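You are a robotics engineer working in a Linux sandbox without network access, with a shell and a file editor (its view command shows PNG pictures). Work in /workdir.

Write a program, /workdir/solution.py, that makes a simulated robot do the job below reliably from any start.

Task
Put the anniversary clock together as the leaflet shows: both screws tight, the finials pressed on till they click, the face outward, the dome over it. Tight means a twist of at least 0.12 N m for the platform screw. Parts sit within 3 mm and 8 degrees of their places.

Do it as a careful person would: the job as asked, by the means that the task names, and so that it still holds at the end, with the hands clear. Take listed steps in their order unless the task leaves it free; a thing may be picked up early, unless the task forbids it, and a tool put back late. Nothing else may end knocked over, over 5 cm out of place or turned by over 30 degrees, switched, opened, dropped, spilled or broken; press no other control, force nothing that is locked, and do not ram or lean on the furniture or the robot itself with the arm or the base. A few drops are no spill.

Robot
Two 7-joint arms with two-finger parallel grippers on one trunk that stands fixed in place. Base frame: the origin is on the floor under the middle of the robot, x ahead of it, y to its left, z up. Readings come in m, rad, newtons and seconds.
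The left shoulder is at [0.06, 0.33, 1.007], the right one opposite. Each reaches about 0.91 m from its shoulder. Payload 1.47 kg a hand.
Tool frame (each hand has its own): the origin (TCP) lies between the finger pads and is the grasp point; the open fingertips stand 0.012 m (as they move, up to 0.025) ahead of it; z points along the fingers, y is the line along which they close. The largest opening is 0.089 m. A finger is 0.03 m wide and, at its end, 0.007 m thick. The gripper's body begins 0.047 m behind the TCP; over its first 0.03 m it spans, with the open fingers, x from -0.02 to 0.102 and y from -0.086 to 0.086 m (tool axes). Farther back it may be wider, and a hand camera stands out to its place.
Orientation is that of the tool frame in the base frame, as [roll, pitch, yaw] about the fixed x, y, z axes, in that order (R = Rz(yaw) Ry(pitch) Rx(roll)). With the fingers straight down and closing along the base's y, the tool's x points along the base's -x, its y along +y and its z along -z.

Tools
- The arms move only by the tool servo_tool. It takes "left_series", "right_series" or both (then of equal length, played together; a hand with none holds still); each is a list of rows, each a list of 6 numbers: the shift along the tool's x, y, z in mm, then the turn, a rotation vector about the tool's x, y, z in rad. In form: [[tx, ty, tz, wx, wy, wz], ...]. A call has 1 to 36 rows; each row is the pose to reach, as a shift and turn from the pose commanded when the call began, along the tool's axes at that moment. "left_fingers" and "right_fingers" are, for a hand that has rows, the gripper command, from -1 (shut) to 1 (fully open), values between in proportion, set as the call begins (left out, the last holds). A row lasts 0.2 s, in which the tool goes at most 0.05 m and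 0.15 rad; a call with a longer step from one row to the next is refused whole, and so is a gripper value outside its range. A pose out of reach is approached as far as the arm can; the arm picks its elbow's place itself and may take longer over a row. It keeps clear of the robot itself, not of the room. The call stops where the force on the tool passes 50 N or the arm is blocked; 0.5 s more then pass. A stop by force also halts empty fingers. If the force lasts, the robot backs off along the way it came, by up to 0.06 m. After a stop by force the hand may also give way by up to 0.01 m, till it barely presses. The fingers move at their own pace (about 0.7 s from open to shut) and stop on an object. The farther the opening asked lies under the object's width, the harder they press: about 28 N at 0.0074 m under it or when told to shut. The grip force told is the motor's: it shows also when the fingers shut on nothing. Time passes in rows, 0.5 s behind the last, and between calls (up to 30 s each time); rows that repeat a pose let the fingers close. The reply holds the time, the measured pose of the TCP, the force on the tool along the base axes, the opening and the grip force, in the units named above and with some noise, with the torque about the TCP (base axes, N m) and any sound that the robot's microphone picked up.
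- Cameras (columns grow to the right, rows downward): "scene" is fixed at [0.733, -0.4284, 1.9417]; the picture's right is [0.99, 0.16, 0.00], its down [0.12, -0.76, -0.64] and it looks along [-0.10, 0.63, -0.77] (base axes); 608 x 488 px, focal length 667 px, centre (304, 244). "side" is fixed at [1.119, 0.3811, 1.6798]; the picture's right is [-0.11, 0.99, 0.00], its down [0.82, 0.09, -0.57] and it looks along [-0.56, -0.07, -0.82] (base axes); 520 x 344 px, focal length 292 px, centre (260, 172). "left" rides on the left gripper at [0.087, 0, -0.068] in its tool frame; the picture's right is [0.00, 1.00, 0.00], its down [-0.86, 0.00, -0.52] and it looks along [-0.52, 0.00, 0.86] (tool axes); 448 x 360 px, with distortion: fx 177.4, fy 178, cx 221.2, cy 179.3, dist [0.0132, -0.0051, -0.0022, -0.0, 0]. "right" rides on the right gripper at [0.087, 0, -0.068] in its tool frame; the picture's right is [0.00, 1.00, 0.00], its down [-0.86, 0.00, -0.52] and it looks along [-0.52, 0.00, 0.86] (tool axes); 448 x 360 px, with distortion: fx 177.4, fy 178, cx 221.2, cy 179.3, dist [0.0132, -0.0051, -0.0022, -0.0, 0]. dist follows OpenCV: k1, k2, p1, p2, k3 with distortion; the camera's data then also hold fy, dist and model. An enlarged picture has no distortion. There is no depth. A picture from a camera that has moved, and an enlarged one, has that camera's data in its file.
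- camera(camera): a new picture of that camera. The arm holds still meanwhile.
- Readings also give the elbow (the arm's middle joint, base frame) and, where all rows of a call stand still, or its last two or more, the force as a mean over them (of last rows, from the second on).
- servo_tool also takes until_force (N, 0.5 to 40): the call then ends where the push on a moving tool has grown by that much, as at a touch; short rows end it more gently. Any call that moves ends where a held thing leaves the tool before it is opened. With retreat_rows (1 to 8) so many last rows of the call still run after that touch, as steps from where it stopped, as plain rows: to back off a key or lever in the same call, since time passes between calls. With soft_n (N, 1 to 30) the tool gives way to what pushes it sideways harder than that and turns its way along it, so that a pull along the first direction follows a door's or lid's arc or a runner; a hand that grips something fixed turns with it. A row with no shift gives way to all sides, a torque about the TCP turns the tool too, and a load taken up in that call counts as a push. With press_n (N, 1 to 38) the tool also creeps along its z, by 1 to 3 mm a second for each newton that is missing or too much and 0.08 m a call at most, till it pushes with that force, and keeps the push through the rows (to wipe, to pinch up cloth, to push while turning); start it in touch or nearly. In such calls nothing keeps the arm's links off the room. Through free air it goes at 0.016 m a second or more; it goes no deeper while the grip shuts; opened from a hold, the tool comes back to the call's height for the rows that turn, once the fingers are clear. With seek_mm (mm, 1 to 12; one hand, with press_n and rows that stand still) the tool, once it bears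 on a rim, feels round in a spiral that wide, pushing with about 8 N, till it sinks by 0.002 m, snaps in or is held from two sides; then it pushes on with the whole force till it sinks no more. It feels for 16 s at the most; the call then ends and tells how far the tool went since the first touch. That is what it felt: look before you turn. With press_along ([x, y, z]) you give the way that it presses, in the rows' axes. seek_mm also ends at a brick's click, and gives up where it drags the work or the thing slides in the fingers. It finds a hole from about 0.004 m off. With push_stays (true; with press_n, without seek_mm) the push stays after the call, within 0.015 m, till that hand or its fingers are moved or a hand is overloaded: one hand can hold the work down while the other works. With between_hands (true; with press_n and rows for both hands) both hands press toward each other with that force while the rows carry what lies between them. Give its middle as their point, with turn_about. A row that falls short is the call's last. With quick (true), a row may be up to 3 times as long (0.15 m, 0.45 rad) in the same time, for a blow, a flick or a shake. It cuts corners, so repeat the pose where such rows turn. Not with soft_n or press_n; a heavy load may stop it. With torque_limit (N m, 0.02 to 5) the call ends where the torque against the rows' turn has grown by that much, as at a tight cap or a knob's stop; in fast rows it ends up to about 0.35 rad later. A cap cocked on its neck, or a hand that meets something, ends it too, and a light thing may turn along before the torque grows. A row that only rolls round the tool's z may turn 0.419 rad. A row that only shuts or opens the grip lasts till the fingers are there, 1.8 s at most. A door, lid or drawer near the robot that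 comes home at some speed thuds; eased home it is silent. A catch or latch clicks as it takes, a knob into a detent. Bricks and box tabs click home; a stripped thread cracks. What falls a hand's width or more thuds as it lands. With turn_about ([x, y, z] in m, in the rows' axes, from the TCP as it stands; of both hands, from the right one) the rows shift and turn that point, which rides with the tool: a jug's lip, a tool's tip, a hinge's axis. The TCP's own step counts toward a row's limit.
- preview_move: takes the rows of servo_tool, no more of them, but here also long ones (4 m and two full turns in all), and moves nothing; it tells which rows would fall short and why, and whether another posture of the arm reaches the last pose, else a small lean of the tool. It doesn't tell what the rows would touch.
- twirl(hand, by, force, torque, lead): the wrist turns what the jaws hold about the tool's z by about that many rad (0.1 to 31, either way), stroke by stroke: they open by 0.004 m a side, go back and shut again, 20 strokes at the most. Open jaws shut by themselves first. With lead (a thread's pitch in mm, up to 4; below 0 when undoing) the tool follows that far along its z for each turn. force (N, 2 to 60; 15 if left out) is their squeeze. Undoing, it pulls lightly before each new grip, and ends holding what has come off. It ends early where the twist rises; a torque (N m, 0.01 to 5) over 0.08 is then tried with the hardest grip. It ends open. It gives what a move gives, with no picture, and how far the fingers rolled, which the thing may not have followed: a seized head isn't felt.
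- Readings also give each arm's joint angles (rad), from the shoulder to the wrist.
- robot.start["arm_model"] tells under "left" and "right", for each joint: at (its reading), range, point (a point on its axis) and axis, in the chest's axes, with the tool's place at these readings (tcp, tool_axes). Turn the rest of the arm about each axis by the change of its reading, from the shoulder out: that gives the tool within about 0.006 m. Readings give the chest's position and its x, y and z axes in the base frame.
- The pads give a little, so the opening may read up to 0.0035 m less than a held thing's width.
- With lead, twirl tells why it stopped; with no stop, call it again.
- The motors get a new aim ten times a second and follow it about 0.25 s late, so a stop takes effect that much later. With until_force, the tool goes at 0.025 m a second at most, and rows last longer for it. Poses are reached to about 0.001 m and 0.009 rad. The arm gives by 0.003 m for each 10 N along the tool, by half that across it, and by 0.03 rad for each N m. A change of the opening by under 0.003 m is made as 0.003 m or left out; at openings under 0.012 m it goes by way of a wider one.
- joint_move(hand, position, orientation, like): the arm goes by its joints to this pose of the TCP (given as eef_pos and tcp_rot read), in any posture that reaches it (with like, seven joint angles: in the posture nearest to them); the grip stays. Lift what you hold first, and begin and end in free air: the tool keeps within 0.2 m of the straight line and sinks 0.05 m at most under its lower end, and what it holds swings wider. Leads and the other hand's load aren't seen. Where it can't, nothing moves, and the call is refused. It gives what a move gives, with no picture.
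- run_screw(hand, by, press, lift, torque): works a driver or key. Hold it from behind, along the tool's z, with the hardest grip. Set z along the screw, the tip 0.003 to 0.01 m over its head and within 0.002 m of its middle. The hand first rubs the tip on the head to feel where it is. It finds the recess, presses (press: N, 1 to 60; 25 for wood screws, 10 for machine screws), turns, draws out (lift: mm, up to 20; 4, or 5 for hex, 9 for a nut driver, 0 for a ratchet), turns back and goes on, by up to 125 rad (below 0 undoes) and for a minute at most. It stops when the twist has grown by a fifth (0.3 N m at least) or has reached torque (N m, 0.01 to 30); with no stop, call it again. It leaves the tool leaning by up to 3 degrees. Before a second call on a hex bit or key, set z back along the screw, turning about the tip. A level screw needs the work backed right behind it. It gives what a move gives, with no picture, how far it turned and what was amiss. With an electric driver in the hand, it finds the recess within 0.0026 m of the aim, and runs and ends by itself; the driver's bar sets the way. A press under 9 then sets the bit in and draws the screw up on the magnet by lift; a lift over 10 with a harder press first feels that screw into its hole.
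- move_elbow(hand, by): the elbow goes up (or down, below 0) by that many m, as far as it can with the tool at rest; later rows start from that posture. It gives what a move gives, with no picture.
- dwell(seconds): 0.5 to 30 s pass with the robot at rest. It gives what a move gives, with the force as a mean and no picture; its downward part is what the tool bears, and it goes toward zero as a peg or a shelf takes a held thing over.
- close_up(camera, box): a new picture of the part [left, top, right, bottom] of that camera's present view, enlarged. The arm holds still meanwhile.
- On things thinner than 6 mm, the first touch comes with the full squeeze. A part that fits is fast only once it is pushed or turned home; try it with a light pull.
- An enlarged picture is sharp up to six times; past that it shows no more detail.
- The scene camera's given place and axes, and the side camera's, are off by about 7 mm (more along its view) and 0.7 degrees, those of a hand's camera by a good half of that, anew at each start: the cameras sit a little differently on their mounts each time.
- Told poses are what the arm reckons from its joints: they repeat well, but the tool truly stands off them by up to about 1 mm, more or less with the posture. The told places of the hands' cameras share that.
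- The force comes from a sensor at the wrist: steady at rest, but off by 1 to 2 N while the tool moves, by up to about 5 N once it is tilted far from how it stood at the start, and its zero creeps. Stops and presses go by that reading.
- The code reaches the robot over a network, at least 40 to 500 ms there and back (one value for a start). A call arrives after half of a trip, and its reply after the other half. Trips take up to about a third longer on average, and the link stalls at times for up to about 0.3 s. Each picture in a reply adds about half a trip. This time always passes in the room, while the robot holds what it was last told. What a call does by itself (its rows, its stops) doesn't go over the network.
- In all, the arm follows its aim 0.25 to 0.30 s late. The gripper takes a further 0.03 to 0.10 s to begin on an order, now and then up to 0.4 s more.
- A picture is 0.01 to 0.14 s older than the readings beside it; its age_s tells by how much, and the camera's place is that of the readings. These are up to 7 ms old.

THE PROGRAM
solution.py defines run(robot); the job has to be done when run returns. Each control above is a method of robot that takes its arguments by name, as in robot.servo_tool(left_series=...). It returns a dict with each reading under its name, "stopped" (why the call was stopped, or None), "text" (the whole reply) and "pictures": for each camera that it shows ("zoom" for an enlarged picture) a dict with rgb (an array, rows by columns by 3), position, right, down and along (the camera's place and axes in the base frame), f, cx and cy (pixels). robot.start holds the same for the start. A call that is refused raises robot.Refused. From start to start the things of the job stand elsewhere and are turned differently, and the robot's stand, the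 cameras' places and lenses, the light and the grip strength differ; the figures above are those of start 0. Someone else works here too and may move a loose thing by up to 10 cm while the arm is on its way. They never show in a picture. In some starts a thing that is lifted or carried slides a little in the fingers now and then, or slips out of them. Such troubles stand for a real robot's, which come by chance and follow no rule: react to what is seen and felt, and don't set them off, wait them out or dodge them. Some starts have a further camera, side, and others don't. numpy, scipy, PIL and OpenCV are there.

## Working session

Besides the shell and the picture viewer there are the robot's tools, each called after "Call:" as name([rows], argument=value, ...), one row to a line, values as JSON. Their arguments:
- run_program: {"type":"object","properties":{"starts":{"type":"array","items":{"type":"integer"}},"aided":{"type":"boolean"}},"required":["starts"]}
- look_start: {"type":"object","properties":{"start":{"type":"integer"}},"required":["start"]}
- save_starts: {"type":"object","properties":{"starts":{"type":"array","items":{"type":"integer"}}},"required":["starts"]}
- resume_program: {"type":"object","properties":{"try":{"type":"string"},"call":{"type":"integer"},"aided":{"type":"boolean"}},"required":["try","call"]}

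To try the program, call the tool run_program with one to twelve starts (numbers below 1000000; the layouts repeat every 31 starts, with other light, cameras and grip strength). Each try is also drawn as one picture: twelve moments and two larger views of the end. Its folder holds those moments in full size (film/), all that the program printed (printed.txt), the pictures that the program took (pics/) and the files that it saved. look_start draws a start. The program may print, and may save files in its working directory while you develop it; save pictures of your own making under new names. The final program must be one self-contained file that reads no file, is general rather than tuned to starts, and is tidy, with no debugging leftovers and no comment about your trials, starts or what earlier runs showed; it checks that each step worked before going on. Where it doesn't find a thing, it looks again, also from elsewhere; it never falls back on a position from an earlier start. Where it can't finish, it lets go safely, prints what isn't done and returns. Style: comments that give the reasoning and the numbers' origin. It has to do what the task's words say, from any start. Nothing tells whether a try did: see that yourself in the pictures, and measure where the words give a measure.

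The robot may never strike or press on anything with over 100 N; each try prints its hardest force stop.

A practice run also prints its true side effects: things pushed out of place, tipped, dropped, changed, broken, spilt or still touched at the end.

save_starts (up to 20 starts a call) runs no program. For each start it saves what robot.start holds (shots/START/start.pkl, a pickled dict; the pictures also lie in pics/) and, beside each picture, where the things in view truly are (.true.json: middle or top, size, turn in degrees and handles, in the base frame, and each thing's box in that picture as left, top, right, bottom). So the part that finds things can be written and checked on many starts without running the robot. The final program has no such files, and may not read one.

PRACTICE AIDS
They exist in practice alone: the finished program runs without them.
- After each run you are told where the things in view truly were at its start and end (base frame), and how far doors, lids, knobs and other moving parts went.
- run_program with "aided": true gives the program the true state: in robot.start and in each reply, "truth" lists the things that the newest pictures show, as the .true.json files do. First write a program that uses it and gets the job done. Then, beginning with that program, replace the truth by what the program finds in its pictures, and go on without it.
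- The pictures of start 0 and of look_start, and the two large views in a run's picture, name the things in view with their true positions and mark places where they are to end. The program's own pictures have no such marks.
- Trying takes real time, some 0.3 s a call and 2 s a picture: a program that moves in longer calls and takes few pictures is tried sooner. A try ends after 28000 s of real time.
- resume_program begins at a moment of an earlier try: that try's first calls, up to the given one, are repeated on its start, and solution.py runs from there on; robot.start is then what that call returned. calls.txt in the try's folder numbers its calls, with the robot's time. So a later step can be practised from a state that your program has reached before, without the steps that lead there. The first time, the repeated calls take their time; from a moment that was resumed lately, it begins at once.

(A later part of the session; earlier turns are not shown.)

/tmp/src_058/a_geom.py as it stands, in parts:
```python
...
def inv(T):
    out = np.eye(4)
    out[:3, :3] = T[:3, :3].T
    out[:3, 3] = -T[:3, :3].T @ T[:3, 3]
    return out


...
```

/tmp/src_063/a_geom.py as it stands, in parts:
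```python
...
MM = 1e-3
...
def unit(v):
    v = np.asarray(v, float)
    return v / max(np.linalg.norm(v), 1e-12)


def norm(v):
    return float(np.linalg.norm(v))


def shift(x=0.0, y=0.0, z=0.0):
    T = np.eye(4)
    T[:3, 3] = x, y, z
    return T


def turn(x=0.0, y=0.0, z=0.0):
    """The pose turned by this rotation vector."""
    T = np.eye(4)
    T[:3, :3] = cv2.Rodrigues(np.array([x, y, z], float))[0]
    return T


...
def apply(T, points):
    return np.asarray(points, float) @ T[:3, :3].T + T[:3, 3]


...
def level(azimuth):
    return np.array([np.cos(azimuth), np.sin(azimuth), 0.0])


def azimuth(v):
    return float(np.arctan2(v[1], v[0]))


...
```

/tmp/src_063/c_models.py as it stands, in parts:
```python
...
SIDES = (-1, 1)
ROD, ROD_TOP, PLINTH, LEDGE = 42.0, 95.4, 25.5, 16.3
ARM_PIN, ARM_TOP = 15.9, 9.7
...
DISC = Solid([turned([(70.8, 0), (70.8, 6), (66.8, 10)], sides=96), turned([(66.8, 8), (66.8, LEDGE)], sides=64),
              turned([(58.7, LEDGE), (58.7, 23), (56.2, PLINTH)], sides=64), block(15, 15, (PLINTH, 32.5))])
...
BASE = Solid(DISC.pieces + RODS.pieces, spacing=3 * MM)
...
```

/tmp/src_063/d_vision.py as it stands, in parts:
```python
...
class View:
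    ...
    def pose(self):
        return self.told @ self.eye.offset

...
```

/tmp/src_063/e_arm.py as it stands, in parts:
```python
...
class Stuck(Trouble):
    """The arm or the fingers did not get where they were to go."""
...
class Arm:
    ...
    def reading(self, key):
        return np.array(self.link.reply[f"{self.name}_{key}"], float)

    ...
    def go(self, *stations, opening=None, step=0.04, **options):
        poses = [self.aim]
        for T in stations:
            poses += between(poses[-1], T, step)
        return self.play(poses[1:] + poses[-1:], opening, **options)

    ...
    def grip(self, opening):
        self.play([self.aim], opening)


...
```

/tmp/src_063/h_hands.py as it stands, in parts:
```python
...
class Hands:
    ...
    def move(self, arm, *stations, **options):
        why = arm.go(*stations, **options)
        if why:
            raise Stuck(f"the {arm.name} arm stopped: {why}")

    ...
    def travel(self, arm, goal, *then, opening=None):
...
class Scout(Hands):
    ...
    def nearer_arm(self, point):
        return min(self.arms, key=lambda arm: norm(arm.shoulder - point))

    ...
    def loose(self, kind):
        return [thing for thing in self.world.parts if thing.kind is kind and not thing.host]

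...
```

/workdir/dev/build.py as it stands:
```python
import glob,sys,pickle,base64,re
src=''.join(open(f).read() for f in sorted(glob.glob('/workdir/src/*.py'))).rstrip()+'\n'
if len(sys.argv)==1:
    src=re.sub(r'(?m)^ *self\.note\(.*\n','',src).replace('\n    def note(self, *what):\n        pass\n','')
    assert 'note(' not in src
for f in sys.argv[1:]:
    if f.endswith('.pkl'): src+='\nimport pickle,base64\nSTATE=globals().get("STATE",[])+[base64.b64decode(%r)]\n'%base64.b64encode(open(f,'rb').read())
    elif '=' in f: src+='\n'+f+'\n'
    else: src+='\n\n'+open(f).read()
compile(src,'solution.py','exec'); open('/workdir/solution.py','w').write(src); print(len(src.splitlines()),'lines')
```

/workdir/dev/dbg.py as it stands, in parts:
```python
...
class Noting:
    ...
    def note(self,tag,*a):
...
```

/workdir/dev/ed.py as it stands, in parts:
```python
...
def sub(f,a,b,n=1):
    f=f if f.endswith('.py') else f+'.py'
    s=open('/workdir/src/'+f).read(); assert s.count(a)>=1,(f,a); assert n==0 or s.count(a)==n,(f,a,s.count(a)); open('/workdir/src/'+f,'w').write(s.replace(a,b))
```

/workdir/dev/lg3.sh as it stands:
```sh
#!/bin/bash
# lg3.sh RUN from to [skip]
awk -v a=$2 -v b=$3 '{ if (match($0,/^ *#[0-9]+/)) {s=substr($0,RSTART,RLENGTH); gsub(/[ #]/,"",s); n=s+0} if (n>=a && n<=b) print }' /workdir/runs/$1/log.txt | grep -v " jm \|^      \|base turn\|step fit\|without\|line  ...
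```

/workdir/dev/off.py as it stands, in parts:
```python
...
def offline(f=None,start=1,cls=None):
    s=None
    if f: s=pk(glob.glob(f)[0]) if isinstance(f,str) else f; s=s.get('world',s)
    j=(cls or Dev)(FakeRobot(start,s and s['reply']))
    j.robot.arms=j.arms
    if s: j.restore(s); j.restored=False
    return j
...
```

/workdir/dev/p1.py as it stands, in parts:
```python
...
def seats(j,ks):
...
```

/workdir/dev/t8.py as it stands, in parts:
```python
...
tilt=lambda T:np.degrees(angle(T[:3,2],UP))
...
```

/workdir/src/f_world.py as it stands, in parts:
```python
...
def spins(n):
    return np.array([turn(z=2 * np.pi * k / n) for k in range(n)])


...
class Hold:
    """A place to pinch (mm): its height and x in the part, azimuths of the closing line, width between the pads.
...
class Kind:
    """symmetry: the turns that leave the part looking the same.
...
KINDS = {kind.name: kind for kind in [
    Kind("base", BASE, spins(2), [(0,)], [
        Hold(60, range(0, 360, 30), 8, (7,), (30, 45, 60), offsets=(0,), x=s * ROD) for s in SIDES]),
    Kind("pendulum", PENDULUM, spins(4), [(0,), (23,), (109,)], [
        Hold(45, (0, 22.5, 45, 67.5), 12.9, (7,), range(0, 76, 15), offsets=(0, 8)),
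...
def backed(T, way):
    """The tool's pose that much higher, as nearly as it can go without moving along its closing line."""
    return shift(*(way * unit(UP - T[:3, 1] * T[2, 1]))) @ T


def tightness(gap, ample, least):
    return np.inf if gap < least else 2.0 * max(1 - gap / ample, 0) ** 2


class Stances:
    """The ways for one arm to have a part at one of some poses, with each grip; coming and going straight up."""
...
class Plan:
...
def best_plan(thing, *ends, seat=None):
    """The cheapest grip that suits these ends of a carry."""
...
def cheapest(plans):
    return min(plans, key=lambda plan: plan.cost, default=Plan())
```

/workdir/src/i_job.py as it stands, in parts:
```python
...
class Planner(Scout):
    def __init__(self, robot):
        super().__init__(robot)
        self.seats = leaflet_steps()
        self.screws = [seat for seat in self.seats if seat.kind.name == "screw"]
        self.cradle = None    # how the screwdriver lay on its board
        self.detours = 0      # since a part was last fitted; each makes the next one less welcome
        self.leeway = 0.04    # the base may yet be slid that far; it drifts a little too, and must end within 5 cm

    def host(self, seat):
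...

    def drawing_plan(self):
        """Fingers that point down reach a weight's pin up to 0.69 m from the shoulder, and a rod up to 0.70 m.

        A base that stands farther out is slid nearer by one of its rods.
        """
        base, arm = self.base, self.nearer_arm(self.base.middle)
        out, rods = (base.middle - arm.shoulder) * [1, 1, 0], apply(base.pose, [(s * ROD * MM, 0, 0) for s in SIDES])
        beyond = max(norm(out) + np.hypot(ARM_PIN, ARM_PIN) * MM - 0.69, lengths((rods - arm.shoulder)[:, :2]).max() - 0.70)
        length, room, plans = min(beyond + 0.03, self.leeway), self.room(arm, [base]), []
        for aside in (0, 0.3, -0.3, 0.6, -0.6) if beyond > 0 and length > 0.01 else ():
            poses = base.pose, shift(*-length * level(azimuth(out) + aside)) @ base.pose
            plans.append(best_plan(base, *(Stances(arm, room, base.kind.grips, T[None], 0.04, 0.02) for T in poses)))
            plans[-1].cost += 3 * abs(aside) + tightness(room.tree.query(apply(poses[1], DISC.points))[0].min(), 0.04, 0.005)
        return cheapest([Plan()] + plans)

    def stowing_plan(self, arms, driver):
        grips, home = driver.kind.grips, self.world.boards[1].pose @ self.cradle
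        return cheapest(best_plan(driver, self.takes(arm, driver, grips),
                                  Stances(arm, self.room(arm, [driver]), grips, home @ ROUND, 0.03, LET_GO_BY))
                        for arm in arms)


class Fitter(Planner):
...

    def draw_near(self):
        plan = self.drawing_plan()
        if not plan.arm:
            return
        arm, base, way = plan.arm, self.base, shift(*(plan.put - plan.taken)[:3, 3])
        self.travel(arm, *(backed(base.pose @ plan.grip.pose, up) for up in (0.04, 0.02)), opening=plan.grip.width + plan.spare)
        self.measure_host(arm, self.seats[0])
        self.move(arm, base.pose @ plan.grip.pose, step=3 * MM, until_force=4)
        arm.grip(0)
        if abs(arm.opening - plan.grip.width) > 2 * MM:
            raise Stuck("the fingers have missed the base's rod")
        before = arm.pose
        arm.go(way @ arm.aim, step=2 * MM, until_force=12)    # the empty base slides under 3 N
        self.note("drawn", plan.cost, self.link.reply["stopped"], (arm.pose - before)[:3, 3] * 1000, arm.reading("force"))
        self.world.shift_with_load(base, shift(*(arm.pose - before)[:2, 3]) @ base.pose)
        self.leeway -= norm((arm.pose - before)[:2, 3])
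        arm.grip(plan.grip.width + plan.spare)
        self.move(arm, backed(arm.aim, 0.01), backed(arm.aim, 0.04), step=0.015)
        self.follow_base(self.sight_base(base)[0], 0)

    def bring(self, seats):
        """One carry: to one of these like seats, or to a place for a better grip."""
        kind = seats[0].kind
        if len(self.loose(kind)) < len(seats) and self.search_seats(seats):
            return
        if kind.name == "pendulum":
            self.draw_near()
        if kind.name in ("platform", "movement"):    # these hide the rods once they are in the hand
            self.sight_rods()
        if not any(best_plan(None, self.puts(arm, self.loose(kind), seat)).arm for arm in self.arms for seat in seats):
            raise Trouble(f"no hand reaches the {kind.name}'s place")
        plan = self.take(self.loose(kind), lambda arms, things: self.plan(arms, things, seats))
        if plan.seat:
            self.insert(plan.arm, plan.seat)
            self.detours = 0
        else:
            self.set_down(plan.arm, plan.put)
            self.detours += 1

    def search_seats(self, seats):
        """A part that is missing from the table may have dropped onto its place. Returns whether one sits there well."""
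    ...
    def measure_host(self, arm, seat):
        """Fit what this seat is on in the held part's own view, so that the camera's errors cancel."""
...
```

```bash
cd /workdir; export OMP_NUM_THREADS=1 OPENBLAS_NUM_THREADS=1; cat > /tmp/e3.py <<'E'
exec(open('/workdir/dev/ed.py').read())
sub('f_world','''    Kind("base", BASE, spins(2), [(0,)], [
        Hold(60, range(0, 360, 30), 8, (7,), (30, 45, 60), offsets=(0,), x=s * ROD) for s in SIDES]),
''','''    Kind("base", BASE, spins(2), [(0,)], [Hold(60, range(0, 360, 30), 8, (7,), (20, 30, 45, 60), offsets=(0,), x=ROD)]),
''')
sub('i_job','''        self.leeway = 0.04    # the base may yet be slid that far; it drifts a little too, and must end within 5 cm
''','''        self.home = None      # where the base stood at first
''')
s=open('/workdir/src/i_job.py').read(); a=s.index('    def drawing_plan'); b=s.index('    def stowing_plan')
sub('i_job',s[a:b],'''    def drawing_plan(self):
        """Fingers that point down reach a weight's pin up to 0.69 m from the shoulder, and a rod up to 0.70 m.

        A base that stands farther out is slid nearer by its farther rod; it swings a little, which evens the rods out.
        """
        base, arm = self.base, self.nearer_arm(self.base.middle)
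        out, room, plans = (base.middle - arm.shoulder) * [1, 1, 0], self.room(arm, [base]), [Plan()]
        now = max(base.pose @ base.kind.symmetry, key=lambda T: T[:3, 0] @ out)
        beyond = max(norm(out) + np.hypot(ARM_PIN, ARM_PIN) * MM - 0.69, norm(out + ROD * MM * now[:3, 0]) - 0.70)
        length = min(beyond + 0.03, 0.043 - norm(base.middle - self.home))    # with its drift, it stays within 5 cm
        for aside in (0, 0.3, -0.3, 0.6, -0.6) if beyond > 0 and length > 0.01 else ():
            then = shift(*-length * level(azimuth(out) + aside)) @ now
            plans.append(best_plan(base, *(Stances(arm, room, base.kind.grips, T[None], 0.04, 0.02) for T in (now, then))))
            plans[-1].cost += 3 * abs(aside) + tightness(room.tree.query(apply(then, DISC.points))[0].min(), 0.04, 0.01)
        return cheapest(plans)

''')
s=open('/workdir/src/i_job.py').read(); a=s.index('    def draw_near'); b=s.index('        if kind.name in ("platform", "movement"):    # these')
sub('i_job',s[a:b],'''    def draw_near(self):
        """Returns whether the base had to be slid; if so, the next survey tells where it has come to."""
        self.home = self.base.middle if self.home is None else self.home
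        plan = self.drawing_plan()
        if plan.arm:
            arm, base, hold = plan.arm, self.base, inv(self.base.pose) @ plan.taken @ plan.grip.pose
            self.travel(arm, backed(base.pose @ hold, 0.04), backed(base.pose @ hold, 0.02), opening=plan.grip.width + plan.spare)
            self.measure_host(arm, self.seats[0])
            self.move(arm, base.pose @ hold, step=3 * MM, until_force=4)
            arm.grip(0)
            if abs(arm.opening - plan.grip.width) > 2 * MM:
                raise Stuck("the fingers have missed the base's rod")
            arm.go(shift(*(plan.put - plan.taken)[:3, 3]) @ arm.aim, step=2 * MM, until_force=12)    # it slides under 3 N
            self.note("drawn", plan.cost, self.link.reply["stopped"], (arm.pose - base.pose @ hold)[:3, 3] * 1000, arm.reading("force"))
            base.pose, self.surveyed = arm.pose @ inv(hold), False
            arm.grip(plan.grip.width + plan.spare)
            self.move(arm, backed(arm.aim, 0.01), backed(arm.aim, 0.04), step=0.015)
        return bool(plan.arm)

    def bring(self, seats):
        """One carry: to one of these like seats, or to a place for a better grip."""
        kind = seats[0].kind
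        if len(self.loose(kind)) < len(seats) and self.search_seats(seats) or kind.name == "pendulum" and self.draw_near():
            return
''')
sub('i_job','''            base.pose, self.surveyed = arm.pose @ inv(hold), False
''','''            base.pose, self.surveyed = shift(*(arm.pose - base.pose @ hold)[:2, 3]) @ base.pose, False
''')
E
python /tmp/e3.py; python dev/build.py dev/dbg.py KEEP=1 MAXT=12; cat > /tmp/d4.py <<'E'
__name__='x'; exec(open('/workdir/dev/t8.py').read())
f=sorted(glob.glob('/workdir/runs/063_start26/n*_examine_pendulum0.pkl'))[0]
for d in (.665,.68,.70,.72):
  for yaw in range(0,180,30):
    j=offline(f,1,P); L=j.arms[0]; u=unit((j.base.middle-L.shoulder)*[1,1,0]); p=L.shoulder+d*u; p[2]=j.base.pose[2,3]
    j.base.pose=shift(*p)@turn(z=azimuth(u)+np.radians(yaw)); j.home=j.base.middle; t0=time.time(); p=j.drawing_plan()
    if p.arm:
        G=p.taken@p.grip.pose; j.travel(p.arm,backed(G,.04),G,p.put@p.grip.pose,backed(p.put@p.grip.pose,.04),opening=.028)
        print(d,yaw,' DRAW %.1f'%p.cost,((p.put-p.taken)[:2,3]*1000).round(),'lean %.0f'%(180-tilt(p.grip.pose)),'%.1fs'%(time.time()-t0))
    else: print(d,yaw,'-')
E
python /tmp/d4.py
```

```text
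3258 lines
0.665 0  DRAW 0.4 [-34.  15.] lean 20 0.9s
0.665 30  DRAW 0.4 [-29.  13.] lean 20 0.5s
0.665 60 -
0.665 90 -
0.665 120 -
0.665 150  DRAW 0.4 [-29.  13.] lean 20 0.5s
0.68 0  DRAW 0.4 [-39.  17.] lean 20 0.5s
0.68 30  DRAW 0.4 [-39.  17.] lean 20 0.5s
0.68 60  DRAW 0.4 [-39.  17.] lean 20 0.5s
0.68 90  DRAW 0.4 [-39.  17.] lean 20 0.5s
0.68 120  DRAW 0.4 [-39.  17.] lean 20 0.5s
0.68 150  DRAW 0.4 [-39.  17.] lean 20 0.5s
0.7 0  DRAW 0.4 [-39.  17.] lean 20 0.5s
0.7 30  DRAW 0.4 [-39.  17.] lean 20 0.5s
0.7 60  DRAW 0.4 [-39.  17.] lean 20 0.5s
0.7 90  DRAW 0.4 [-39.  17.] lean 20 0.4s
0.7 120  DRAW 0.4 [-39.  17.] lean 20 0.5s
0.7 150  DRAW 0.4 [-39.  17.] lean 20 0.5s
0.72 0  DRAW 0.5 [-39.  17.] lean 20 0.4s
0.72 30  DRAW 0.4 [-39.  17.] lean 20 0.5s
0.72 60  DRAW 0.4 [-39.  17.] lean 20 0.5s
0.72 90  DRAW 0.4 [-39.  17.] lean 20 0.5s
0.72 120  DRAW 0.4 [-39.  17.] lean 20 0.5s
0.72 150  DRAW 0.4 [-39.  17.] lean 20 0.5s
```

```bash
cd /workdir; rm -rf /tmp/src_065; cp -r src /tmp/src_065; df -h /workdir | tail -1
```

```text
/dev/vda        252G   23G   59G  28% /
```

Call:
run_program(starts=[28,29,30,51,57,56,66,69])

```text
start 28: the program ran to its end; ended at 2938 s after 2222 calls; force stops 0; side effects: none; picture: runs/065_start28/film.png
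truly, at the start (base frame, m): clock base middle [0.71, 0.066, 0.788], turned -10.0 degrees; pendulum middle [0.683, 0.279, 0.779], turned 146.0 degrees; pendulum weight middle [0.619, 0.393, 0.756], turned -93.0 degrees; pendulum weight middle [0.724, 0.539, 0.748], turned 86.0 degrees; pendulum weight middle [0.552, 0.312, 0.756], turned -79.0 degrees; pendulum weight middle [0.573, 0.26, 0.756], turned 143.0 degrees; pillar middle [0.66, 0.48, 0.781], turned -90.0 degrees; pillar middle [0.66, 0.42, 0.781], turned -90.0 degrees; platform middle [0.778, 0.446, 0.763], turned -136.0 degrees; clock movement middle [0.636, -0.306, 0.769], turned 13.0 degrees; clock face middle [0.765, 0.315, 0.776], turned -90.0 degrees; clear dome middle [0.741, -0.21, 0.845], turned -174.0 degrees; platform screw middle [0.758, -0.354, 0.752], turned -46.0 degrees; platform screw middle [0.659, -0.083, 0.744], turned -107.0 degrees; finial middle [0.597, -0.247, 0.754], turned -131.0 degrees; finial middle [0.858, -0.255, 0.746], turned -15.0 degrees
truly, at the end (base frame, m): clock base middle [0.674, 0.077, 0.788], turned -1.0 degrees; pendulum middle [0.675, 0.077, 0.797], turned 89.0 degrees; pendulum weight middle [0.691, 0.093, 0.784], turned 146.0 degrees; pendulum weight middle [0.659, 0.093, 0.784], turned 71.0 degrees; pendulum weight middle [0.659, 0.062, 0.784], turned -166.0 degrees; pendulum weight middle [0.69, 0.061, 0.784], turned 58.0 degrees; pillar middle [0.716, 0.077, 0.798], turned -118.0 degrees; pillar middle [0.632, 0.079, 0.798], turned -110.0 degrees; platform middle [0.674, 0.078, 0.837], turned 179.0 degrees; clock movement middle [0.675, 0.074, 0.857], turned -1.0 degrees; clock face middle [0.688, 0.373, 0.749], turned 96.0 degrees; clear dome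 middle [0.629, -0.442, 0.837], turned 132.0 degrees; platform screw middle [0.632, 0.078, 0.836], turned -40.0 degrees; finial middle [0.658, 0.08, 0.889], turned -175.0 degrees; finial middle [0.692, 0.079, 0.889], turned -118.0 degrees
While trying to fit the face (1 to go): the face does not sit in the fingers as it was taken.
While trying to fit the face (1 to go): the fingers closed to 0.0 mm on the face.
While trying to fit the face (1 to go): the fingers closed to 0.0 mm on the face.
While trying to fit the face (1 to go): the fingers closed to 0.0 mm on the face.
While trying to fit the face (1 to go): the fingers closed to 0.0 mm on the face.
Not done: fit the face (1 to go); fit the dome (1 to go).
calls 2222 t 2938 real 4396

start 29: the program ran to its end; ended at 2402 s after 2413 calls; force stops 0; side effects: none; picture: runs/065_start29/film.png
truly, at the start (base frame, m): clock base middle [0.685, 0.101, 0.788], turned 0.0 degrees; pendulum middle [0.687, 0.334, 0.778], turned 122.0 degrees; pendulum weight middle [0.635, 0.534, 0.748], turned 3.0 degrees; pendulum weight middle [0.626, 0.334, 0.756], turned -135.0 degrees; pendulum weight middle [0.681, 0.557, 0.748], turned 59.0 degrees; pendulum weight middle [0.564, 0.498, 0.756], turned -85.0 degrees; pillar middle [0.65, 0.472, 0.781], turned -87.0 degrees; pillar middle [0.653, 0.412, 0.781], turned -87.0 degrees; platform middle [0.703, 0.435, 0.754], turned -101.0 degrees; clock movement middle [0.617, -0.215, 0.769], turned -76.0 degrees; clock face middle [0.764, 0.313, 0.776], turned -87.0 degrees; clear dome middle [0.718, -0.15, 0.845], turned -92.0 degrees; platform screw middle [0.524, -0.254, 0.744], turned 21.0 degrees; platform screw middle [0.585, -0.022, 0.744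], turned 116.0 degrees; finial middle [0.574, -0.205, 0.754], turned -105.0 degrees; finial middle [0.718, -0.25, 0.754], turned -69.0 degrees
truly, at the end (base frame, m): clock base middle [0.649, 0.105, 0.788], turned 5.0 degrees; pendulum middle [0.649, 0.106, 0.797], turned -174.0 degrees; pendulum weight middle [0.62, 0.103, 0.773], turned -10.0 degrees; pendulum weight middle [0.664, 0.123, 0.784], turned 127.0 degrees; pendulum weight middle [0.636, 0.088, 0.784], turned 170.0 degrees; pendulum weight middle [0.632, 0.119, 0.784], turned 88.0 degrees; pillar middle [0.65, 0.472, 0.781], turned -87.0 degrees; pillar middle [0.653, 0.412, 0.781], turned -87.0 degrees; platform middle [0.703, 0.435, 0.754], turned -101.0 degrees; clock movement middle [0.617, -0.215, 0.769], turned -76.0 degrees; clock face middle [0.764, 0.313, 0.776], turned -87.0 degrees; clear dome middle [0.718, -0.15, 0.845], turned -92.0 degrees; platform screw middle [0.524, -0.254, 0.744], turned 21.0 degrees; platform screw middle [0.585, -0.022, 0.744], turned 116.0 degrees; finial middle [0.574, -0.205, 0.754], turned -105.0 degrees; finial middle [0.718, -0.25, 0.754], turned -69.0 degrees
While trying to fit the weight (4 to go): the base is not where it was.
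While trying to fit the weight (3 to go): the weight has not stayed in its place.
While trying to fit the weight (3 to go): the weight is not where it was.
While trying to fit the weight (3 to go): the pendulum is not where it was.
While trying to fit the weight (1 to go): the part is nowhere to be seen.
While trying to fit the weight (1 to go): the part is nowhere to be seen.
While trying to fit the weight (1 to go): the part is nowhere to be seen.
While trying to fit the weight (1 to go): the part is nowhere to be seen.
While trying to fit the weight (1 to go): the part is nowhere to be seen.
While trying to fit the weight (1 to go): the part is nowhere to be seen.
While trying to fit the weight (1 to go): the part is nowhere to be seen.
While trying to fit the weight (1 to go): the part is nowhere to be seen.
Not done: fit the weight (1 to go); fit the pillar (2 to go); fit the platform (1 to go); fit the screw (2 to go); tighten the screws; fit the movement (1 to go); fit the finial (2 to go); fit the face (1 to go); fit the dome (1 to go).
calls 2413 t 2402 real 3189

start 30: the program ran to its end; ended at 1851 s after 1223 calls; force stops 0; side effects: none; picture: runs/065_start30/film.png
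truly, at the start (base frame, m): clock base middle [0.658, 0.107, 0.788], turned -177.0 degrees; pendulum middle [0.689, 0.349, 0.778], turned -9.0 degrees; pendulum weight middle [0.538, 0.454, 0.748], turned -93.0 degrees; pendulum weight middle [0.6, 0.484, 0.756], turned -38.0 degrees; pendulum weight middle [0.564, 0.291, 0.756], turned -83.0 degrees; pendulum weight middle [0.617, 0.419, 0.756], turned -152.0 degrees; pillar middle [0.66, 0.48, 0.781], turned -90.0 degrees; pillar middle [0.66, 0.42, 0.781], turned -90.0 degrees; platform middle [0.829, 0.427, 0.746], turned 90.0 degrees; clock movement middle [0.624, -0.253, 0.769], turned 104.0 degrees; clock face middle [0.765, 0.315, 0.776], turned -90.0 degrees; clear dome middle [0.725, -0.185, 0.845], turned -90.0 degrees; platform screw middle [0.719, -0.372, 0.744], turned -4.0 degrees; finial middle [0.676, -0.274, 0.754], turned -171.0 degrees; finial middle [0.816, -0.244, 0.75], turned -69.0 degrees; stubby screwdriver middle [0.59, -0.16, 0.764], turned -90.0 degrees
truly, at the end (base frame, m): clock base middle [0.653, 0.104, 0.788], turned -177.0 degrees; pendulum middle [0.653, 0.104, 0.797], turned -89.0 degrees; pendulum weight middle [0.638, 0.087, 0.784], turned 102.0 degrees; pendulum weight middle [0.668, 0.12, 0.784], turned -156.0 degrees; pendulum weight middle [0.637, 0.119, 0.784], turned 10.0 degrees; pendulum weight middle [0.669, 0.088, 0.784], turned 114.0 degrees; pillar middle [0.611, 0.102, 0.798], turned -119.0 degrees; pillar middle [0.695, 0.106, 0.798], turned -31.0 degrees; platform middle [0.653, 0.104, 0.837], turned 3.0 degrees; clock movement middle [0.653, 0.108, 0.857], turned -177.0 degrees; clock face middle [0.653, 0.117, 0.867], turned -177.0 degrees; clear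 dome middle [0.654, 0.105, 0.854], turned -53.0 degrees; platform screw middle [0.611, 0.102, 0.836], turned 13.0 degrees; finial middle [0.67, 0.103, 0.889], turned 122.0 degrees; finial middle [0.636, 0.102, 0.889], turned 39.0 degrees
While trying to fit the pillar (1 to go): the pillar slipped out of the left hand.
The clock is put together.
calls 1223 t 1851 real 3047

start 51: the program ran to its end; ended at 1590 s after 1479 calls; force stops 0; side effects: none; picture: runs/065_start51/film.png
truly, at the start (base frame, m): clock base middle [0.691, 0.063, 0.788], turned -118.0 degrees; pendulum middle [0.706, 0.253, 0.779], turned 103.0 degrees; pendulum weight middle [0.567, 0.241, 0.756], turned 82.0 degrees; pendulum weight middle [0.656, 0.499, 0.748], turned 15.0 degrees; pendulum weight middle [0.582, 0.413, 0.756], turned 96.0 degrees; pendulum weight middle [0.607, 0.52, 0.748], turned -2.0 degrees; pillar middle [0.645, 0.426, 0.781], turned -91.0 degrees; pillar middle [0.645, 0.366, 0.781], turned -91.0 degrees; platform middle [0.814, 0.418, 0.752], turned 12.0 degrees; clock movement middle [0.658, -0.199, 0.769], turned 73.0 degrees; clock face middle [0.749, 0.26, 0.776], turned -91.0 degrees; clear dome middle [0.799, -0.18, 0.845], turned -85.0 degrees; platform screw middle [0.738, -0.363, 0.744], turned -101.0 degrees; finial middle [0.608, -0.345, 0.754], turned -141.0 degrees; finial middle [0.743, -0.292, 0.754], turned -77.0 degrees; stubby screwdriver middle [0.59, -0.16, 0.764], turned -90.0 degrees
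truly, at the end (base frame, m): clock base middle [0.666, 0.076, 0.788], turned -101.0 degrees; pendulum middle [0.672, 0.097, 0.802], turned 164.0 degrees; pendulum weight middle [0.567, 0.241, 0.756], turned 82.0 degrees; pendulum weight middle [0.647, 0.529, 0.748], turned 6.0 degrees; pendulum weight middle [0.582, 0.413, 0.756], turned 95.0 degrees; pendulum weight middle [0.606, 0.519, 0.748], turned 1.0 degrees; pillar middle [0.645, 0.426, 0.781], turned -91.0 degrees; pillar middle [0.645, 0.366, 0.781], turned -91.0 degrees; platform middle [0.814, 0.418, 0.752], turned 12.0 degrees; clock movement middle [0.658, -0.199, 0.769], turned 73.0 degrees; clock face middle [0.749, 0.26, 0.776], turned -91.0 degrees; clear dome middle [0.799, -0.18, 0.845], turned -85.0 degrees; platform screw middle [0.658, -0.073, 0.744], turned 115.0 degrees; platform screw middle [0.738, -0.363, 0.744], turned -101.0 degrees; finial middle [0.608, -0.345, 0.754], turned -141.0 degrees; finial middle [0.743, -0.292, 0.754], turned -77.0 degrees
While trying to fit the pendulum (1 to go): the pendulum is not where it was.
While trying to fit the weight (4 to go): the pendulum is not where it was.
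While trying to fit the weight (4 to go): the weight is no longer where it was.
While trying to fit the weight (4 to go): the weight slipped out of the left hand.
While trying to fit the weight (4 to go): the weight is no longer where it was.
While trying to fit the weight (4 to go): the weight is no longer where it was.
While trying to fit the weight (4 to go): the weight is no longer where it was.
While trying to fit the weight (4 to go): the pendulum is not where it was.
While trying to fit the weight (4 to go): the pendulum is not where it was.
While trying to fit the weight (4 to go): the pendulum is not where it was.
Not done: fit the weight (4 to go); fit the pillar (2 to go); fit the platform (1 to go); fit the screw (2 to go); tighten the screws; fit the movement (1 to go); fit the finial (2 to go); fit the face (1 to go); fit the dome (1 to go).
calls 1479 t 1590 real 2387

start 57: the program ran to its end; ended at 1883 s after 1338 calls; force stops 0; side effects: none; picture: runs/065_start57/film.png
truly, at the start (base frame, m): clock base middle [0.703, 0.045, 0.788], turned -151.0 degrees; pendulum middle [0.668, 0.334, 0.779], turned 133.0 degrees; pendulum weight middle [0.672, 0.516, 0.756], turned -155.0 degrees; pendulum weight middle [0.577, 0.303, 0.756], turned 88.0 degrees; pendulum weight middle [0.52, 0.351, 0.748], turned -84.0 degrees; pendulum weight middle [0.621, 0.503, 0.756], turned -66.0 degrees; pillar middle [0.638, 0.472, 0.781], turned -83.0 degrees; pillar middle [0.644, 0.412, 0.781], turned -83.0 degrees; platform middle [0.788, 0.44, 0.756], turned 127.0 degrees; clock movement middle [0.635, -0.301, 0.769], turned -94.0 degrees; clock face middle [0.761, 0.32, 0.776], turned -83.0 degrees; clear dome middle [0.746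, -0.203, 0.845], turned 3.0 degrees; platform screw middle [0.542, -0.212, 0.744], turned -40.0 degrees; finial middle [0.858, -0.276, 0.746], turned 50.0 degrees; finial middle [0.868, -0.314, 0.746], turned 176.0 degrees; stubby screwdriver middle [0.595, -0.153, 0.764], turned -94.0 degrees
truly, at the end (base frame, m): clock base middle [0.67, 0.064, 0.788], turned -131.0 degrees; pendulum middle [0.67, 0.064, 0.797], turned 139.0 degrees; pendulum weight middle [0.692, 0.066, 0.784], turned 177.0 degrees; pendulum weight middle [0.672, 0.042, 0.784], turned -7.0 degrees; pendulum weight middle [0.669, 0.087, 0.784], turned 160.0 degrees; pendulum weight middle [0.648, 0.063, 0.784], turned -92.0 degrees; pillar middle [0.697, 0.096, 0.798], turned -115.0 degrees; pillar middle [0.642, 0.033, 0.798], turned -110.0 degrees; platform middle [0.67, 0.065, 0.837], turned -131.0 degrees; clock movement middle [0.667, 0.067, 0.857], turned -130.0 degrees; clock face middle [0.66, 0.073, 0.867], turned -130.0 degrees; clear dome middle [0.671, 0.065, 0.854], turned 34.0 degrees; platform screw middle [0.642, 0.032, 0.836], turned -28.0 degrees; finial middle [0.661, 0.05, 0.889], turned -69.0 degrees; finial middle [0.682, 0.077, 0.889], turned -177.0 degrees
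While trying to fit the movement (1 to go): the screw's place is not where it was.
The clock is put together.
calls 1338 t 1883 real 3169

start 56: the program ran to its end; ended at 1557 s after 1549 calls; force stops 0; side effects: ck screw1 on the floor; picture: runs/065_start56/film.png
truly, at the start (base frame, m): clock base middle [0.647, 0.068, 0.788], turned -129.0 degrees; pendulum middle [0.676, 0.364, 0.779], turned 70.0 degrees; pendulum weight middle [0.598, 0.537, 0.748], turned -61.0 degrees; pendulum weight middle [0.599, 0.373, 0.756], turned 13.0 degrees; pendulum weight middle [0.586, 0.284, 0.756], turned 46.0 degrees; pendulum weight middle [0.536, 0.538, 0.748], turned -43.0 degrees; pillar middle [0.66, 0.48, 0.781], turned -90.0 degrees; pillar middle [0.66, 0.42, 0.781], turned -90.0 degrees; platform middle [0.823, 0.373, 0.752], turned -109.0 degrees; clock movement middle [0.626, -0.314, 0.769], turned -89.0 degrees; clock face middle [0.765, 0.315, 0.776], turned -90.0 degrees; clear dome middle [0.708, -0.193, 0.845], turned -89.0 degrees; platform screw middle [0.625, -0.098, 0.752], turned 123.0 degrees; platform screw middle [0.799, -0.373, 0.744], turned 137.0 degrees; finial middle [0.837, -0.241, 0.746], turned -116.0 degrees; finial middle [0.716, -0.322, 0.754], turned 88.0 degrees
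truly, at the end (base frame, m): clock base middle [0.648, 0.068, 0.788], turned -129.0 degrees; pendulum middle [0.648, 0.067, 0.797], turned 52.0 degrees; pendulum weight middle [0.625, 0.065, 0.784], turned -17.0 degrees; pendulum weight middle [0.645, 0.089, 0.784], turned 3.0 degrees; pendulum weight middle [0.67, 0.07, 0.784], turned 23.0 degrees; pendulum weight middle [0.65, 0.045, 0.784], turned -165.0 degrees; pillar middle [0.674, 0.1, 0.798], turned -107.0 degrees; pillar middle [0.622, 0.035, 0.798], turned -101.0 degrees; platform middle [0.647, 0.068, 0.837], turned -129.0 degrees; clock movement middle [0.626, -0.314, 0.769], turned -89.0 degrees; clock face middle [0.765, 0.315, 0.776], turned -90.0 degrees; clear dome middle [0.708, -0.193, 0.845], turned -89.0 degrees; platform screw middle [0.674, 0.101, 0.836], turned -52.0 degrees; platform screw middle [-0.288, -0.177, 0.004], turned -171.0 degrees; finial middle [0.837, -0.241, 0.746], turned -116.0 degrees; finial middle [0.715, -0.322, 0.754], turned 175.0 degrees
While trying to run down screw 1: the screw does not stand in its hole.
While trying to fit the screw (1 to go): no hand can take the screw as it lay.
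While trying to fit the screw (1 to go): no hand can take the screw as it lay.
While trying to fit the screw (1 to go): no hand can take the screw as it lay.
While trying to fit the screw (1 to go): no hand can take the screw as it lay.
While trying to fit the screw (1 to go): the fingers closed to 0.0 mm on the screw.
While trying to fit the screw (1 to go): no hand can take the screw as it lay.
While trying to fit the screw (1 to go): no hand can take the screw as it lay.
Not done: fit the screw (1 to go); tighten the screws; fit the movement (1 to go); fit the finial (2 to go); fit the face (1 to go); fit the dome (1 to go).
calls 1549 t 1557 real 2419

start 66: the program ran to its end; ended at 2243 s after 2084 calls; force stops 0; side effects: none; picture: runs/065_start66/film.png
truly, at the start (base frame, m): clock base middle [0.669, 0.175, 0.788], turned 78.0 degrees; pendulum middle [0.657, 0.439, 0.778], turned 103.0 degrees; pendulum weight middle [0.569, 0.639, 0.748], turned -36.0 degrees; pendulum weight middle [0.554, 0.465, 0.756], turned 30.0 degrees; pendulum weight middle [0.598, 0.596, 0.756], turned -27.0 degrees; pendulum weight middle [0.541, 0.43, 0.748], turned 111.0 degrees; pillar middle [0.66, 0.58, 0.781], turned -90.0 degrees; pillar middle [0.66, 0.52, 0.781], turned -90.0 degrees; platform middle [0.77, 0.559, 0.764], turned -81.0 degrees; clock movement middle [0.597, -0.233, 0.769], turned -84.0 degrees; clock face middle [0.765, 0.415, 0.776], turned -90.0 degrees; clear dome middle [0.77, -0.112, 0.845], turned -82.0 degrees; platform screw middle [0.671, -0.247, 0.752], turned -120.0 degrees; finial middle [0.596, -0.128, 0.754], turned -3.0 degrees; finial middle [0.653, -0.209, 0.754], turned 55.0 degrees; stubby screwdriver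 middle [0.555, -0.055, 0.764], turned -89.0 degrees
truly, at the end (base frame, m): clock base middle [0.669, 0.176, 0.788], turned 79.0 degrees; pendulum middle [0.669, 0.175, 0.797], turned 169.0 degrees; pendulum weight middle [0.657, 0.194, 0.784], turned -104.0 degrees; pendulum weight middle [0.688, 0.187, 0.784], turned 20.0 degrees; pendulum weight middle [0.682, 0.157, 0.784], turned -60.0 degrees; pendulum weight middle [0.651, 0.163, 0.784], turned 99.0 degrees; pillar middle [0.661, 0.135, 0.798], turned -137.0 degrees; pillar middle [0.678, 0.217, 0.798], turned -119.0 degrees; platform middle [0.669, 0.176, 0.837], turned -101.0 degrees; clock movement middle [0.597, -0.233, 0.769], turned -84.0 degrees; clock face middle [0.765, 0.415, 0.776], turned -90.0 degrees; clear dome middle [0.77, -0.112, 0.845], turned -82.0 degrees; finial middle [0.597, -0.128, 0.754], turned 85.0 degrees; finial middle [0.653, -0.21, 0.754], turned -32.0 degrees
While trying to fit the weight (3 to go): the weight is not where it was.
While trying to fit the screw (2 to go): the screw slipped out of the right hand.
While trying to fit the screw (1 to go): no hand can take the screw as it lay.
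While trying to fit the screw (1 to go): no hand can take the screw as it lay.
While trying to fit the screw (1 to go): no hand can take the screw as it lay.
While trying to fit the screw (1 to go): no hand can take the screw as it lay.
While trying to fit the screw (1 to go): no hand can take the screw as it lay.
While trying to fit the screw (1 to go): no hand can take the screw as it lay.
While trying to fit the screw (1 to go): no hand can take the screw as it lay.
While trying to fit the screw (1 to go): no hand can take the screw as it lay.
While trying to fit the screw (1 to go): no hand can take the screw as it lay.
Not done: fit the screw (1 to go); tighten the screws; fit the movement (1 to go); fit the finial (2 to go); fit the face (1 to go); fit the dome (1 to go).
calls 2084 t 2242 real 3231

start 69: the program ran to its end; ended at 2469 s after 1789 calls; force stops 0; side effects: none; picture: runs/065_start69/film.png
truly, at the start (base frame, m): clock base middle [0.654, 0.115, 0.788], turned -79.0 degrees; pendulum middle [0.676, 0.352, 0.779], turned 163.0 degrees; pendulum weight middle [0.524, 0.266, 0.748], turned 88.0 degrees; pendulum weight middle [0.625, 0.475, 0.756], turned 34.0 degrees; pendulum weight middle [0.553, 0.365, 0.756], turned 3.0 degrees; pendulum weight middle [0.541, 0.426, 0.748], turned -158.0 degrees; pillar middle [0.66, 0.48, 0.781], turned -90.0 degrees; pillar middle [0.66, 0.42, 0.781], turned -90.0 degrees; platform middle [0.808, 0.384, 0.754], turned -173.0 degrees; clock movement middle [0.655, -0.196, 0.769], turned 9.0 degrees; clock face middle [0.765, 0.315, 0.776], turned -90.0 degrees; clear dome middle [0.849, -0.275, 0.841], turned -4.0 degrees; platform screw middle [0.587, -0.105, 0.744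], turned 34.0 degrees; finial middle [0.696, -0.298, 0.754], turned -129.0 degrees; finial middle [0.591, -0.33, 0.754], turned 161.0 degrees; stubby screwdriver middle [0.583, -0.191, 0.764], turned -93.0 degrees
truly, at the end (base frame, m): clock base middle [0.65, 0.119, 0.788], turned -79.0 degrees; pendulum middle [0.65, 0.118, 0.797], turned 101.0 degrees; pendulum weight middle [0.669, 0.106, 0.784], turned -32.0 degrees; pendulum weight middle [0.663, 0.137, 0.784], turned 152.0 degrees; pendulum weight middle [0.631, 0.131, 0.784], turned -86.0 degrees; pendulum weight middle [0.637, 0.1, 0.784], turned -149.0 degrees; pillar middle [0.658, 0.077, 0.798], turned -115.0 degrees; pillar middle [0.643, 0.16, 0.798], turned -123.0 degrees; platform middle [0.651, 0.118, 0.837], turned 101.0 degrees; clock movement middle [0.647, 0.117, 0.857], turned -78.0 degrees; clock face middle [0.638, 0.115, 0.867], turned -78.0 degrees; clear dome middle [0.651, 0.118, 0.854], turned 43.0 degrees; platform screw middle [0.642, 0.16, 0.836], turned 166.0 degrees; finial middle [0.649, 0.135, 0.889], turned -131.0 degrees; finial middle [0.656, 0.102, 0.889], turned -175.0 degrees
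While trying to fit the screw (1 to go): the screw is not where it was.
While trying to fit the screw (1 to go): no hand can take the screw as it lay.
While trying to fit the screw (1 to go): no hand can take the screw as it lay.
While trying to fit the screw (1 to go): no hand can take the screw as it lay.
While trying to fit the screw (1 to go): no hand can take the screw as it lay.
While trying to fit the screw (1 to go): no hand can take the screw as it lay.
While trying to fit the screw (1 to go): no hand can take the screw as it lay.
The clock is put together.
calls 1789 t 2468 real 3708
```

```bash
cd /workdir; W=150 dev/lg3.sh 065_start51 0 900 | head -90
```

```text
#96 survey table 0.7403 
#123 bases [ 0.13 -1.17 0.16] 3 [array([-2.45, 2.29, -2.33, -7.68, 5.1 , 9.14]), array([ 0.44, -1.22, 3.49, -0.05, 5.09, 0.96])]
#130 host base [691.1 62.2 787.9] tilt 0.1 0.7571 [-0.97 -0.27 0.2 0.28 0.02 0.88]
#133 drawn 0.462 None [-37.22 18.16 -0.56] [ 3.4 -0.6 0. ]
#218 survey table 0.7400 
#235 plan pendulum left 0.0167 left 0.0526 direct [ 0. 0. 62.94 -612.89 -3081.23 0. ]
#244 examine pendulum [700.8 251.6 789.2] tilt 9.5 0.0227
#248 examine pendulum [704.9 252.3 786.4] tilt 8.2 0.0283
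TROUBLE the pendulum is not where it was 'bring', 'take', 'examine']
#332 survey table 0.7400 
#349 plan pendulum left 0.0167 left 0.476 direct [ -8. 0. 62.94 -2221.44 -2221.44 0. ]
#358 examine pendulum [674.1 338.7 779.3] tilt 24.0 0.635
#358 plan pendulum left 0.0167 left 0.4811 direct [ -8. 0. 62.94 -2221.44 -2221.44 0. ]
#362 last look pendulum [674.1 340.5 779.4] tilt 23.4 0.5021 0.8921
#365 grip pendulum 0.0129 0.0129 [-0.23 0.18 -0.26 7.64 -1.11 7.19]
#371 in hand pendulum [664.8 74.5 815.1] tilt 0.2 0.828 [-0.03 0.1 0.04 1.72 -2.32 -1.88]
#373 host base [666.3 75.6 788. ] tilt 0.0 0.8321 [-0.6 0.59 0.05 0.2 -0.2 -1.34]
#378 lowered True [ 0.4 -0.17 1.01] [ 0.6 0.3 -0.1]
#381 confirm pendulum [666.6 75.4 797.1] tilt 0.4 0.7386 [ 0.11 0.55 0.15 6.65 0.45 14.55]
#381 plan weight left 0.6509 left 5.4629 staged [ -7.9 0. 19.49 0. 1570.8 0. ]
#390 examine weight [606.7 517.6 748.6] tilt 0.0 0.5096
#394 examine weight [607.5 519.1 749.8] tilt 73.4 0.4526
#394 plan weight left 0.6509 left 1.7848 direct [ -6.84 0. 24.94 0. 2094.4 0. ]
#397 last look weight [607.6 519.2 749.7] tilt 73.7 0.3683 0.5421
#400 grip weight 0.016 0.0157 [-0.01 0.13 -0.52 2.72 -2.03 1.54]
#407 in hand weight [653.6 93.6 808.2] tilt 0.1 0.4 [0.04 0.03 0.31 0.1 0.88 0.18]
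#409 host base [664.9 74.4 788.3] tilt 0.1 0.7608 [ 1.45 -1.14 0.31 0.35 -0.37 1.78]
#411 host pendulum [664.9 74.1 797.3] tilt 0.0 0.5926 [ 0.33 0.07 0.04 -0.52 0.16 9.46]
#415 lowered True [ 0.41 0.16 16.66] [-0.1 -1.4 1.2]
#416 lowered True [ 0.81 0.56 15.66] [ 0.1 -2.1 1.3]
#417 sought None [-3.79 -3.84 14.46] [-1.1 -1.9 8. ]
#420 in hand weight [648.2 91. 802.8] tilt 0.2 0.4653 [0.06 0.01 0.44 0.03 0.9 0.05]
#422 host base [664.7 74.5 788.5] tilt 0.1 0.8571 [ 0.02 -0.17 0.22 0.52 -0.26 4.66]
#424 host pendulum [664.4 74.5 797.6] tilt 0.1 0.6554 [ -0.27 -0.34 0. 0.09 -0.49 -25.12]
#427 lowered True [ 1.09 -0.54 16.12] [ 0. -1.7 1.5]
#428 lowered True [ 0.19 0.06 16.42] [ 0. -1.8 2. ]
#429 sought None [-6.31 -4.94 14.02] [-2. -2.5 7.9]
#431 in hand weight [645.4 89.8 803.6] tilt 0.7 0.451 [ 0.16 -0.03 0.59 -0. -0.09 -0.01]
#432 host base [664.7 74.6 788.7] tilt 0.1 0.7965 [-0.12 -0.02 0.23 0.52 -0.28 -0.71]
#433 host pendulum [664.7 74.3 797.8] tilt 0.1 0.6442 [ 0.23 0.34 0.04 -0.46 -0.17 10.83]
#436 lowered True [ 0.59 -0.27 15.39] [-0.3 -1.6 0.6]
#437 lowered True [ 0.89 0.23 14.69] [-0.2 -1.3 0.8]
#438 sought None [ 1.19 0.43 14.39] [ 1.7 -2. 8.2]
#440 in hand weight [650.8 94.1 802.4] tilt 0.4 0.46 [0.1 0.02 0.54 0.06 0.93 0.11]
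#442 host base [664.6 74.4 789. ] tilt 0.2 0.8073 [ 0.28 -0.03 0.23 0.47 -0.34 1.57]
#444 host pendulum [664.4 74.3 798.1] tilt 0.1 0.6279 [-0.22 -0.27 0.01 -0.35 -0.14 79.84]
#449 lowered True [-0.2 -0.59 15.81] [-0.6 -2.6 1.1]
#450 lowered True [ 0.8 0.31 14.41] [-0.8 -1.7 1.1]
 #451 servo_tool heard None stopped stopped in row 2 (left hand): it sank and bears again, or is held from two sides; the commanded pose is now the me
#451 sought stopped in row 2 (left hand): it sank and bears again, or is held from two sides; the commanded pose is now the measured one [-0.6 8.01 4.
#454 in hand weight [650.6 101.1 809.5] tilt 1.9 0.4653 [ 0.17 -0.01 0.56 0.01 0.06 0.02]
#456 host base [665. 74.6 789.1] tilt 0.2 0.8458 [-0.35 0.34 0.11 0.53 -0.08 -1.62]
#458 host pendulum [664.1 74.5 798.2] tilt 0.2 0.0983 [ 0.22 -0.68 -0.02 0.31 0.23 49.14]
TROUBLE the pendulum is not where it was 'bring', 'insert', 'measure_host', 'follow']
 #460 REFUSED joint_move it found no way there; nothing moved [-0.04 -0.04 0.13 2.04 -0.32 0.7 -0.17] from [-0.009, 0.079, 0.271, 2.3, -0.452, -0.332,
#465 set down True [-0.13 0.14 -0.61]
#555 survey table 0.7400 
#573 plan weight left 0.5664 left 0.9399 direct [ -9. 0. 28.89 -0. -3141.59 -0. ]
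#581 examine weight [581.4 411.6 754.3] tilt 0.0 0.7701
#581 plan weight left 0.5664 left 0.9067 direct [ 11.5 0. 28.89 -0. -3141.59 -0. ]
#585 last look weight [581.5 411.6 754.3] tilt 0.0 0.6085 0.2737
TROUBLE the weight is no longer where it was 'bring', 'take', 'pick']
#668 survey table 0.7400 
#685 plan weight left 0.5644 left 5.3173 staged [ -7.9 0. 19.49 0. 1570.8 0. ]
#695 examine weight [657.6 498.4 748.3] tilt 76.2 0.526
#698 examine weight [657.2 498.9 749.1] tilt 0.0 0.6166
#698 plan weight left 0.5644 left 0.6984 direct [ 11.5 0. 27.39 -0. -3141.59 -0. ]
#702 last look weight [657.1 499. 749.2] tilt 0.0 0.7021 0.8909
#705 grip weight 0.016 0.0157 [ 0.3 0.49 -0.38 3.67 0.04 -1.94]
 #706 servo_tool heard None stopped stopped in row 6 (left hand): the held thing left the tool; the commanded pose is now the measured one
TROUBLE the weight slipped out of the left hand 'bring', 'take', 'pick', 'move', 'go', 'play', 'use']
#790 survey table 0.7400 
#807 plan weight left 0.5644 left 0.9458 direct [ 11.5 0. 28.89 -0. -3141.59 -0. ]
#815 examine weight [581.5 411.7 754.4] tilt 0.0 0.8258
#815 plan weight left 0.5644 left 0.9485 direct [ -9. 0. 28.89 -0. -3141.59 -0. ]
#819 last look weight [581.5 411.7 754.4] tilt 0.0 0.614 0.2136
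TROUBLE the weight is no longer where it was 'bring', 'take', 'pick']
```

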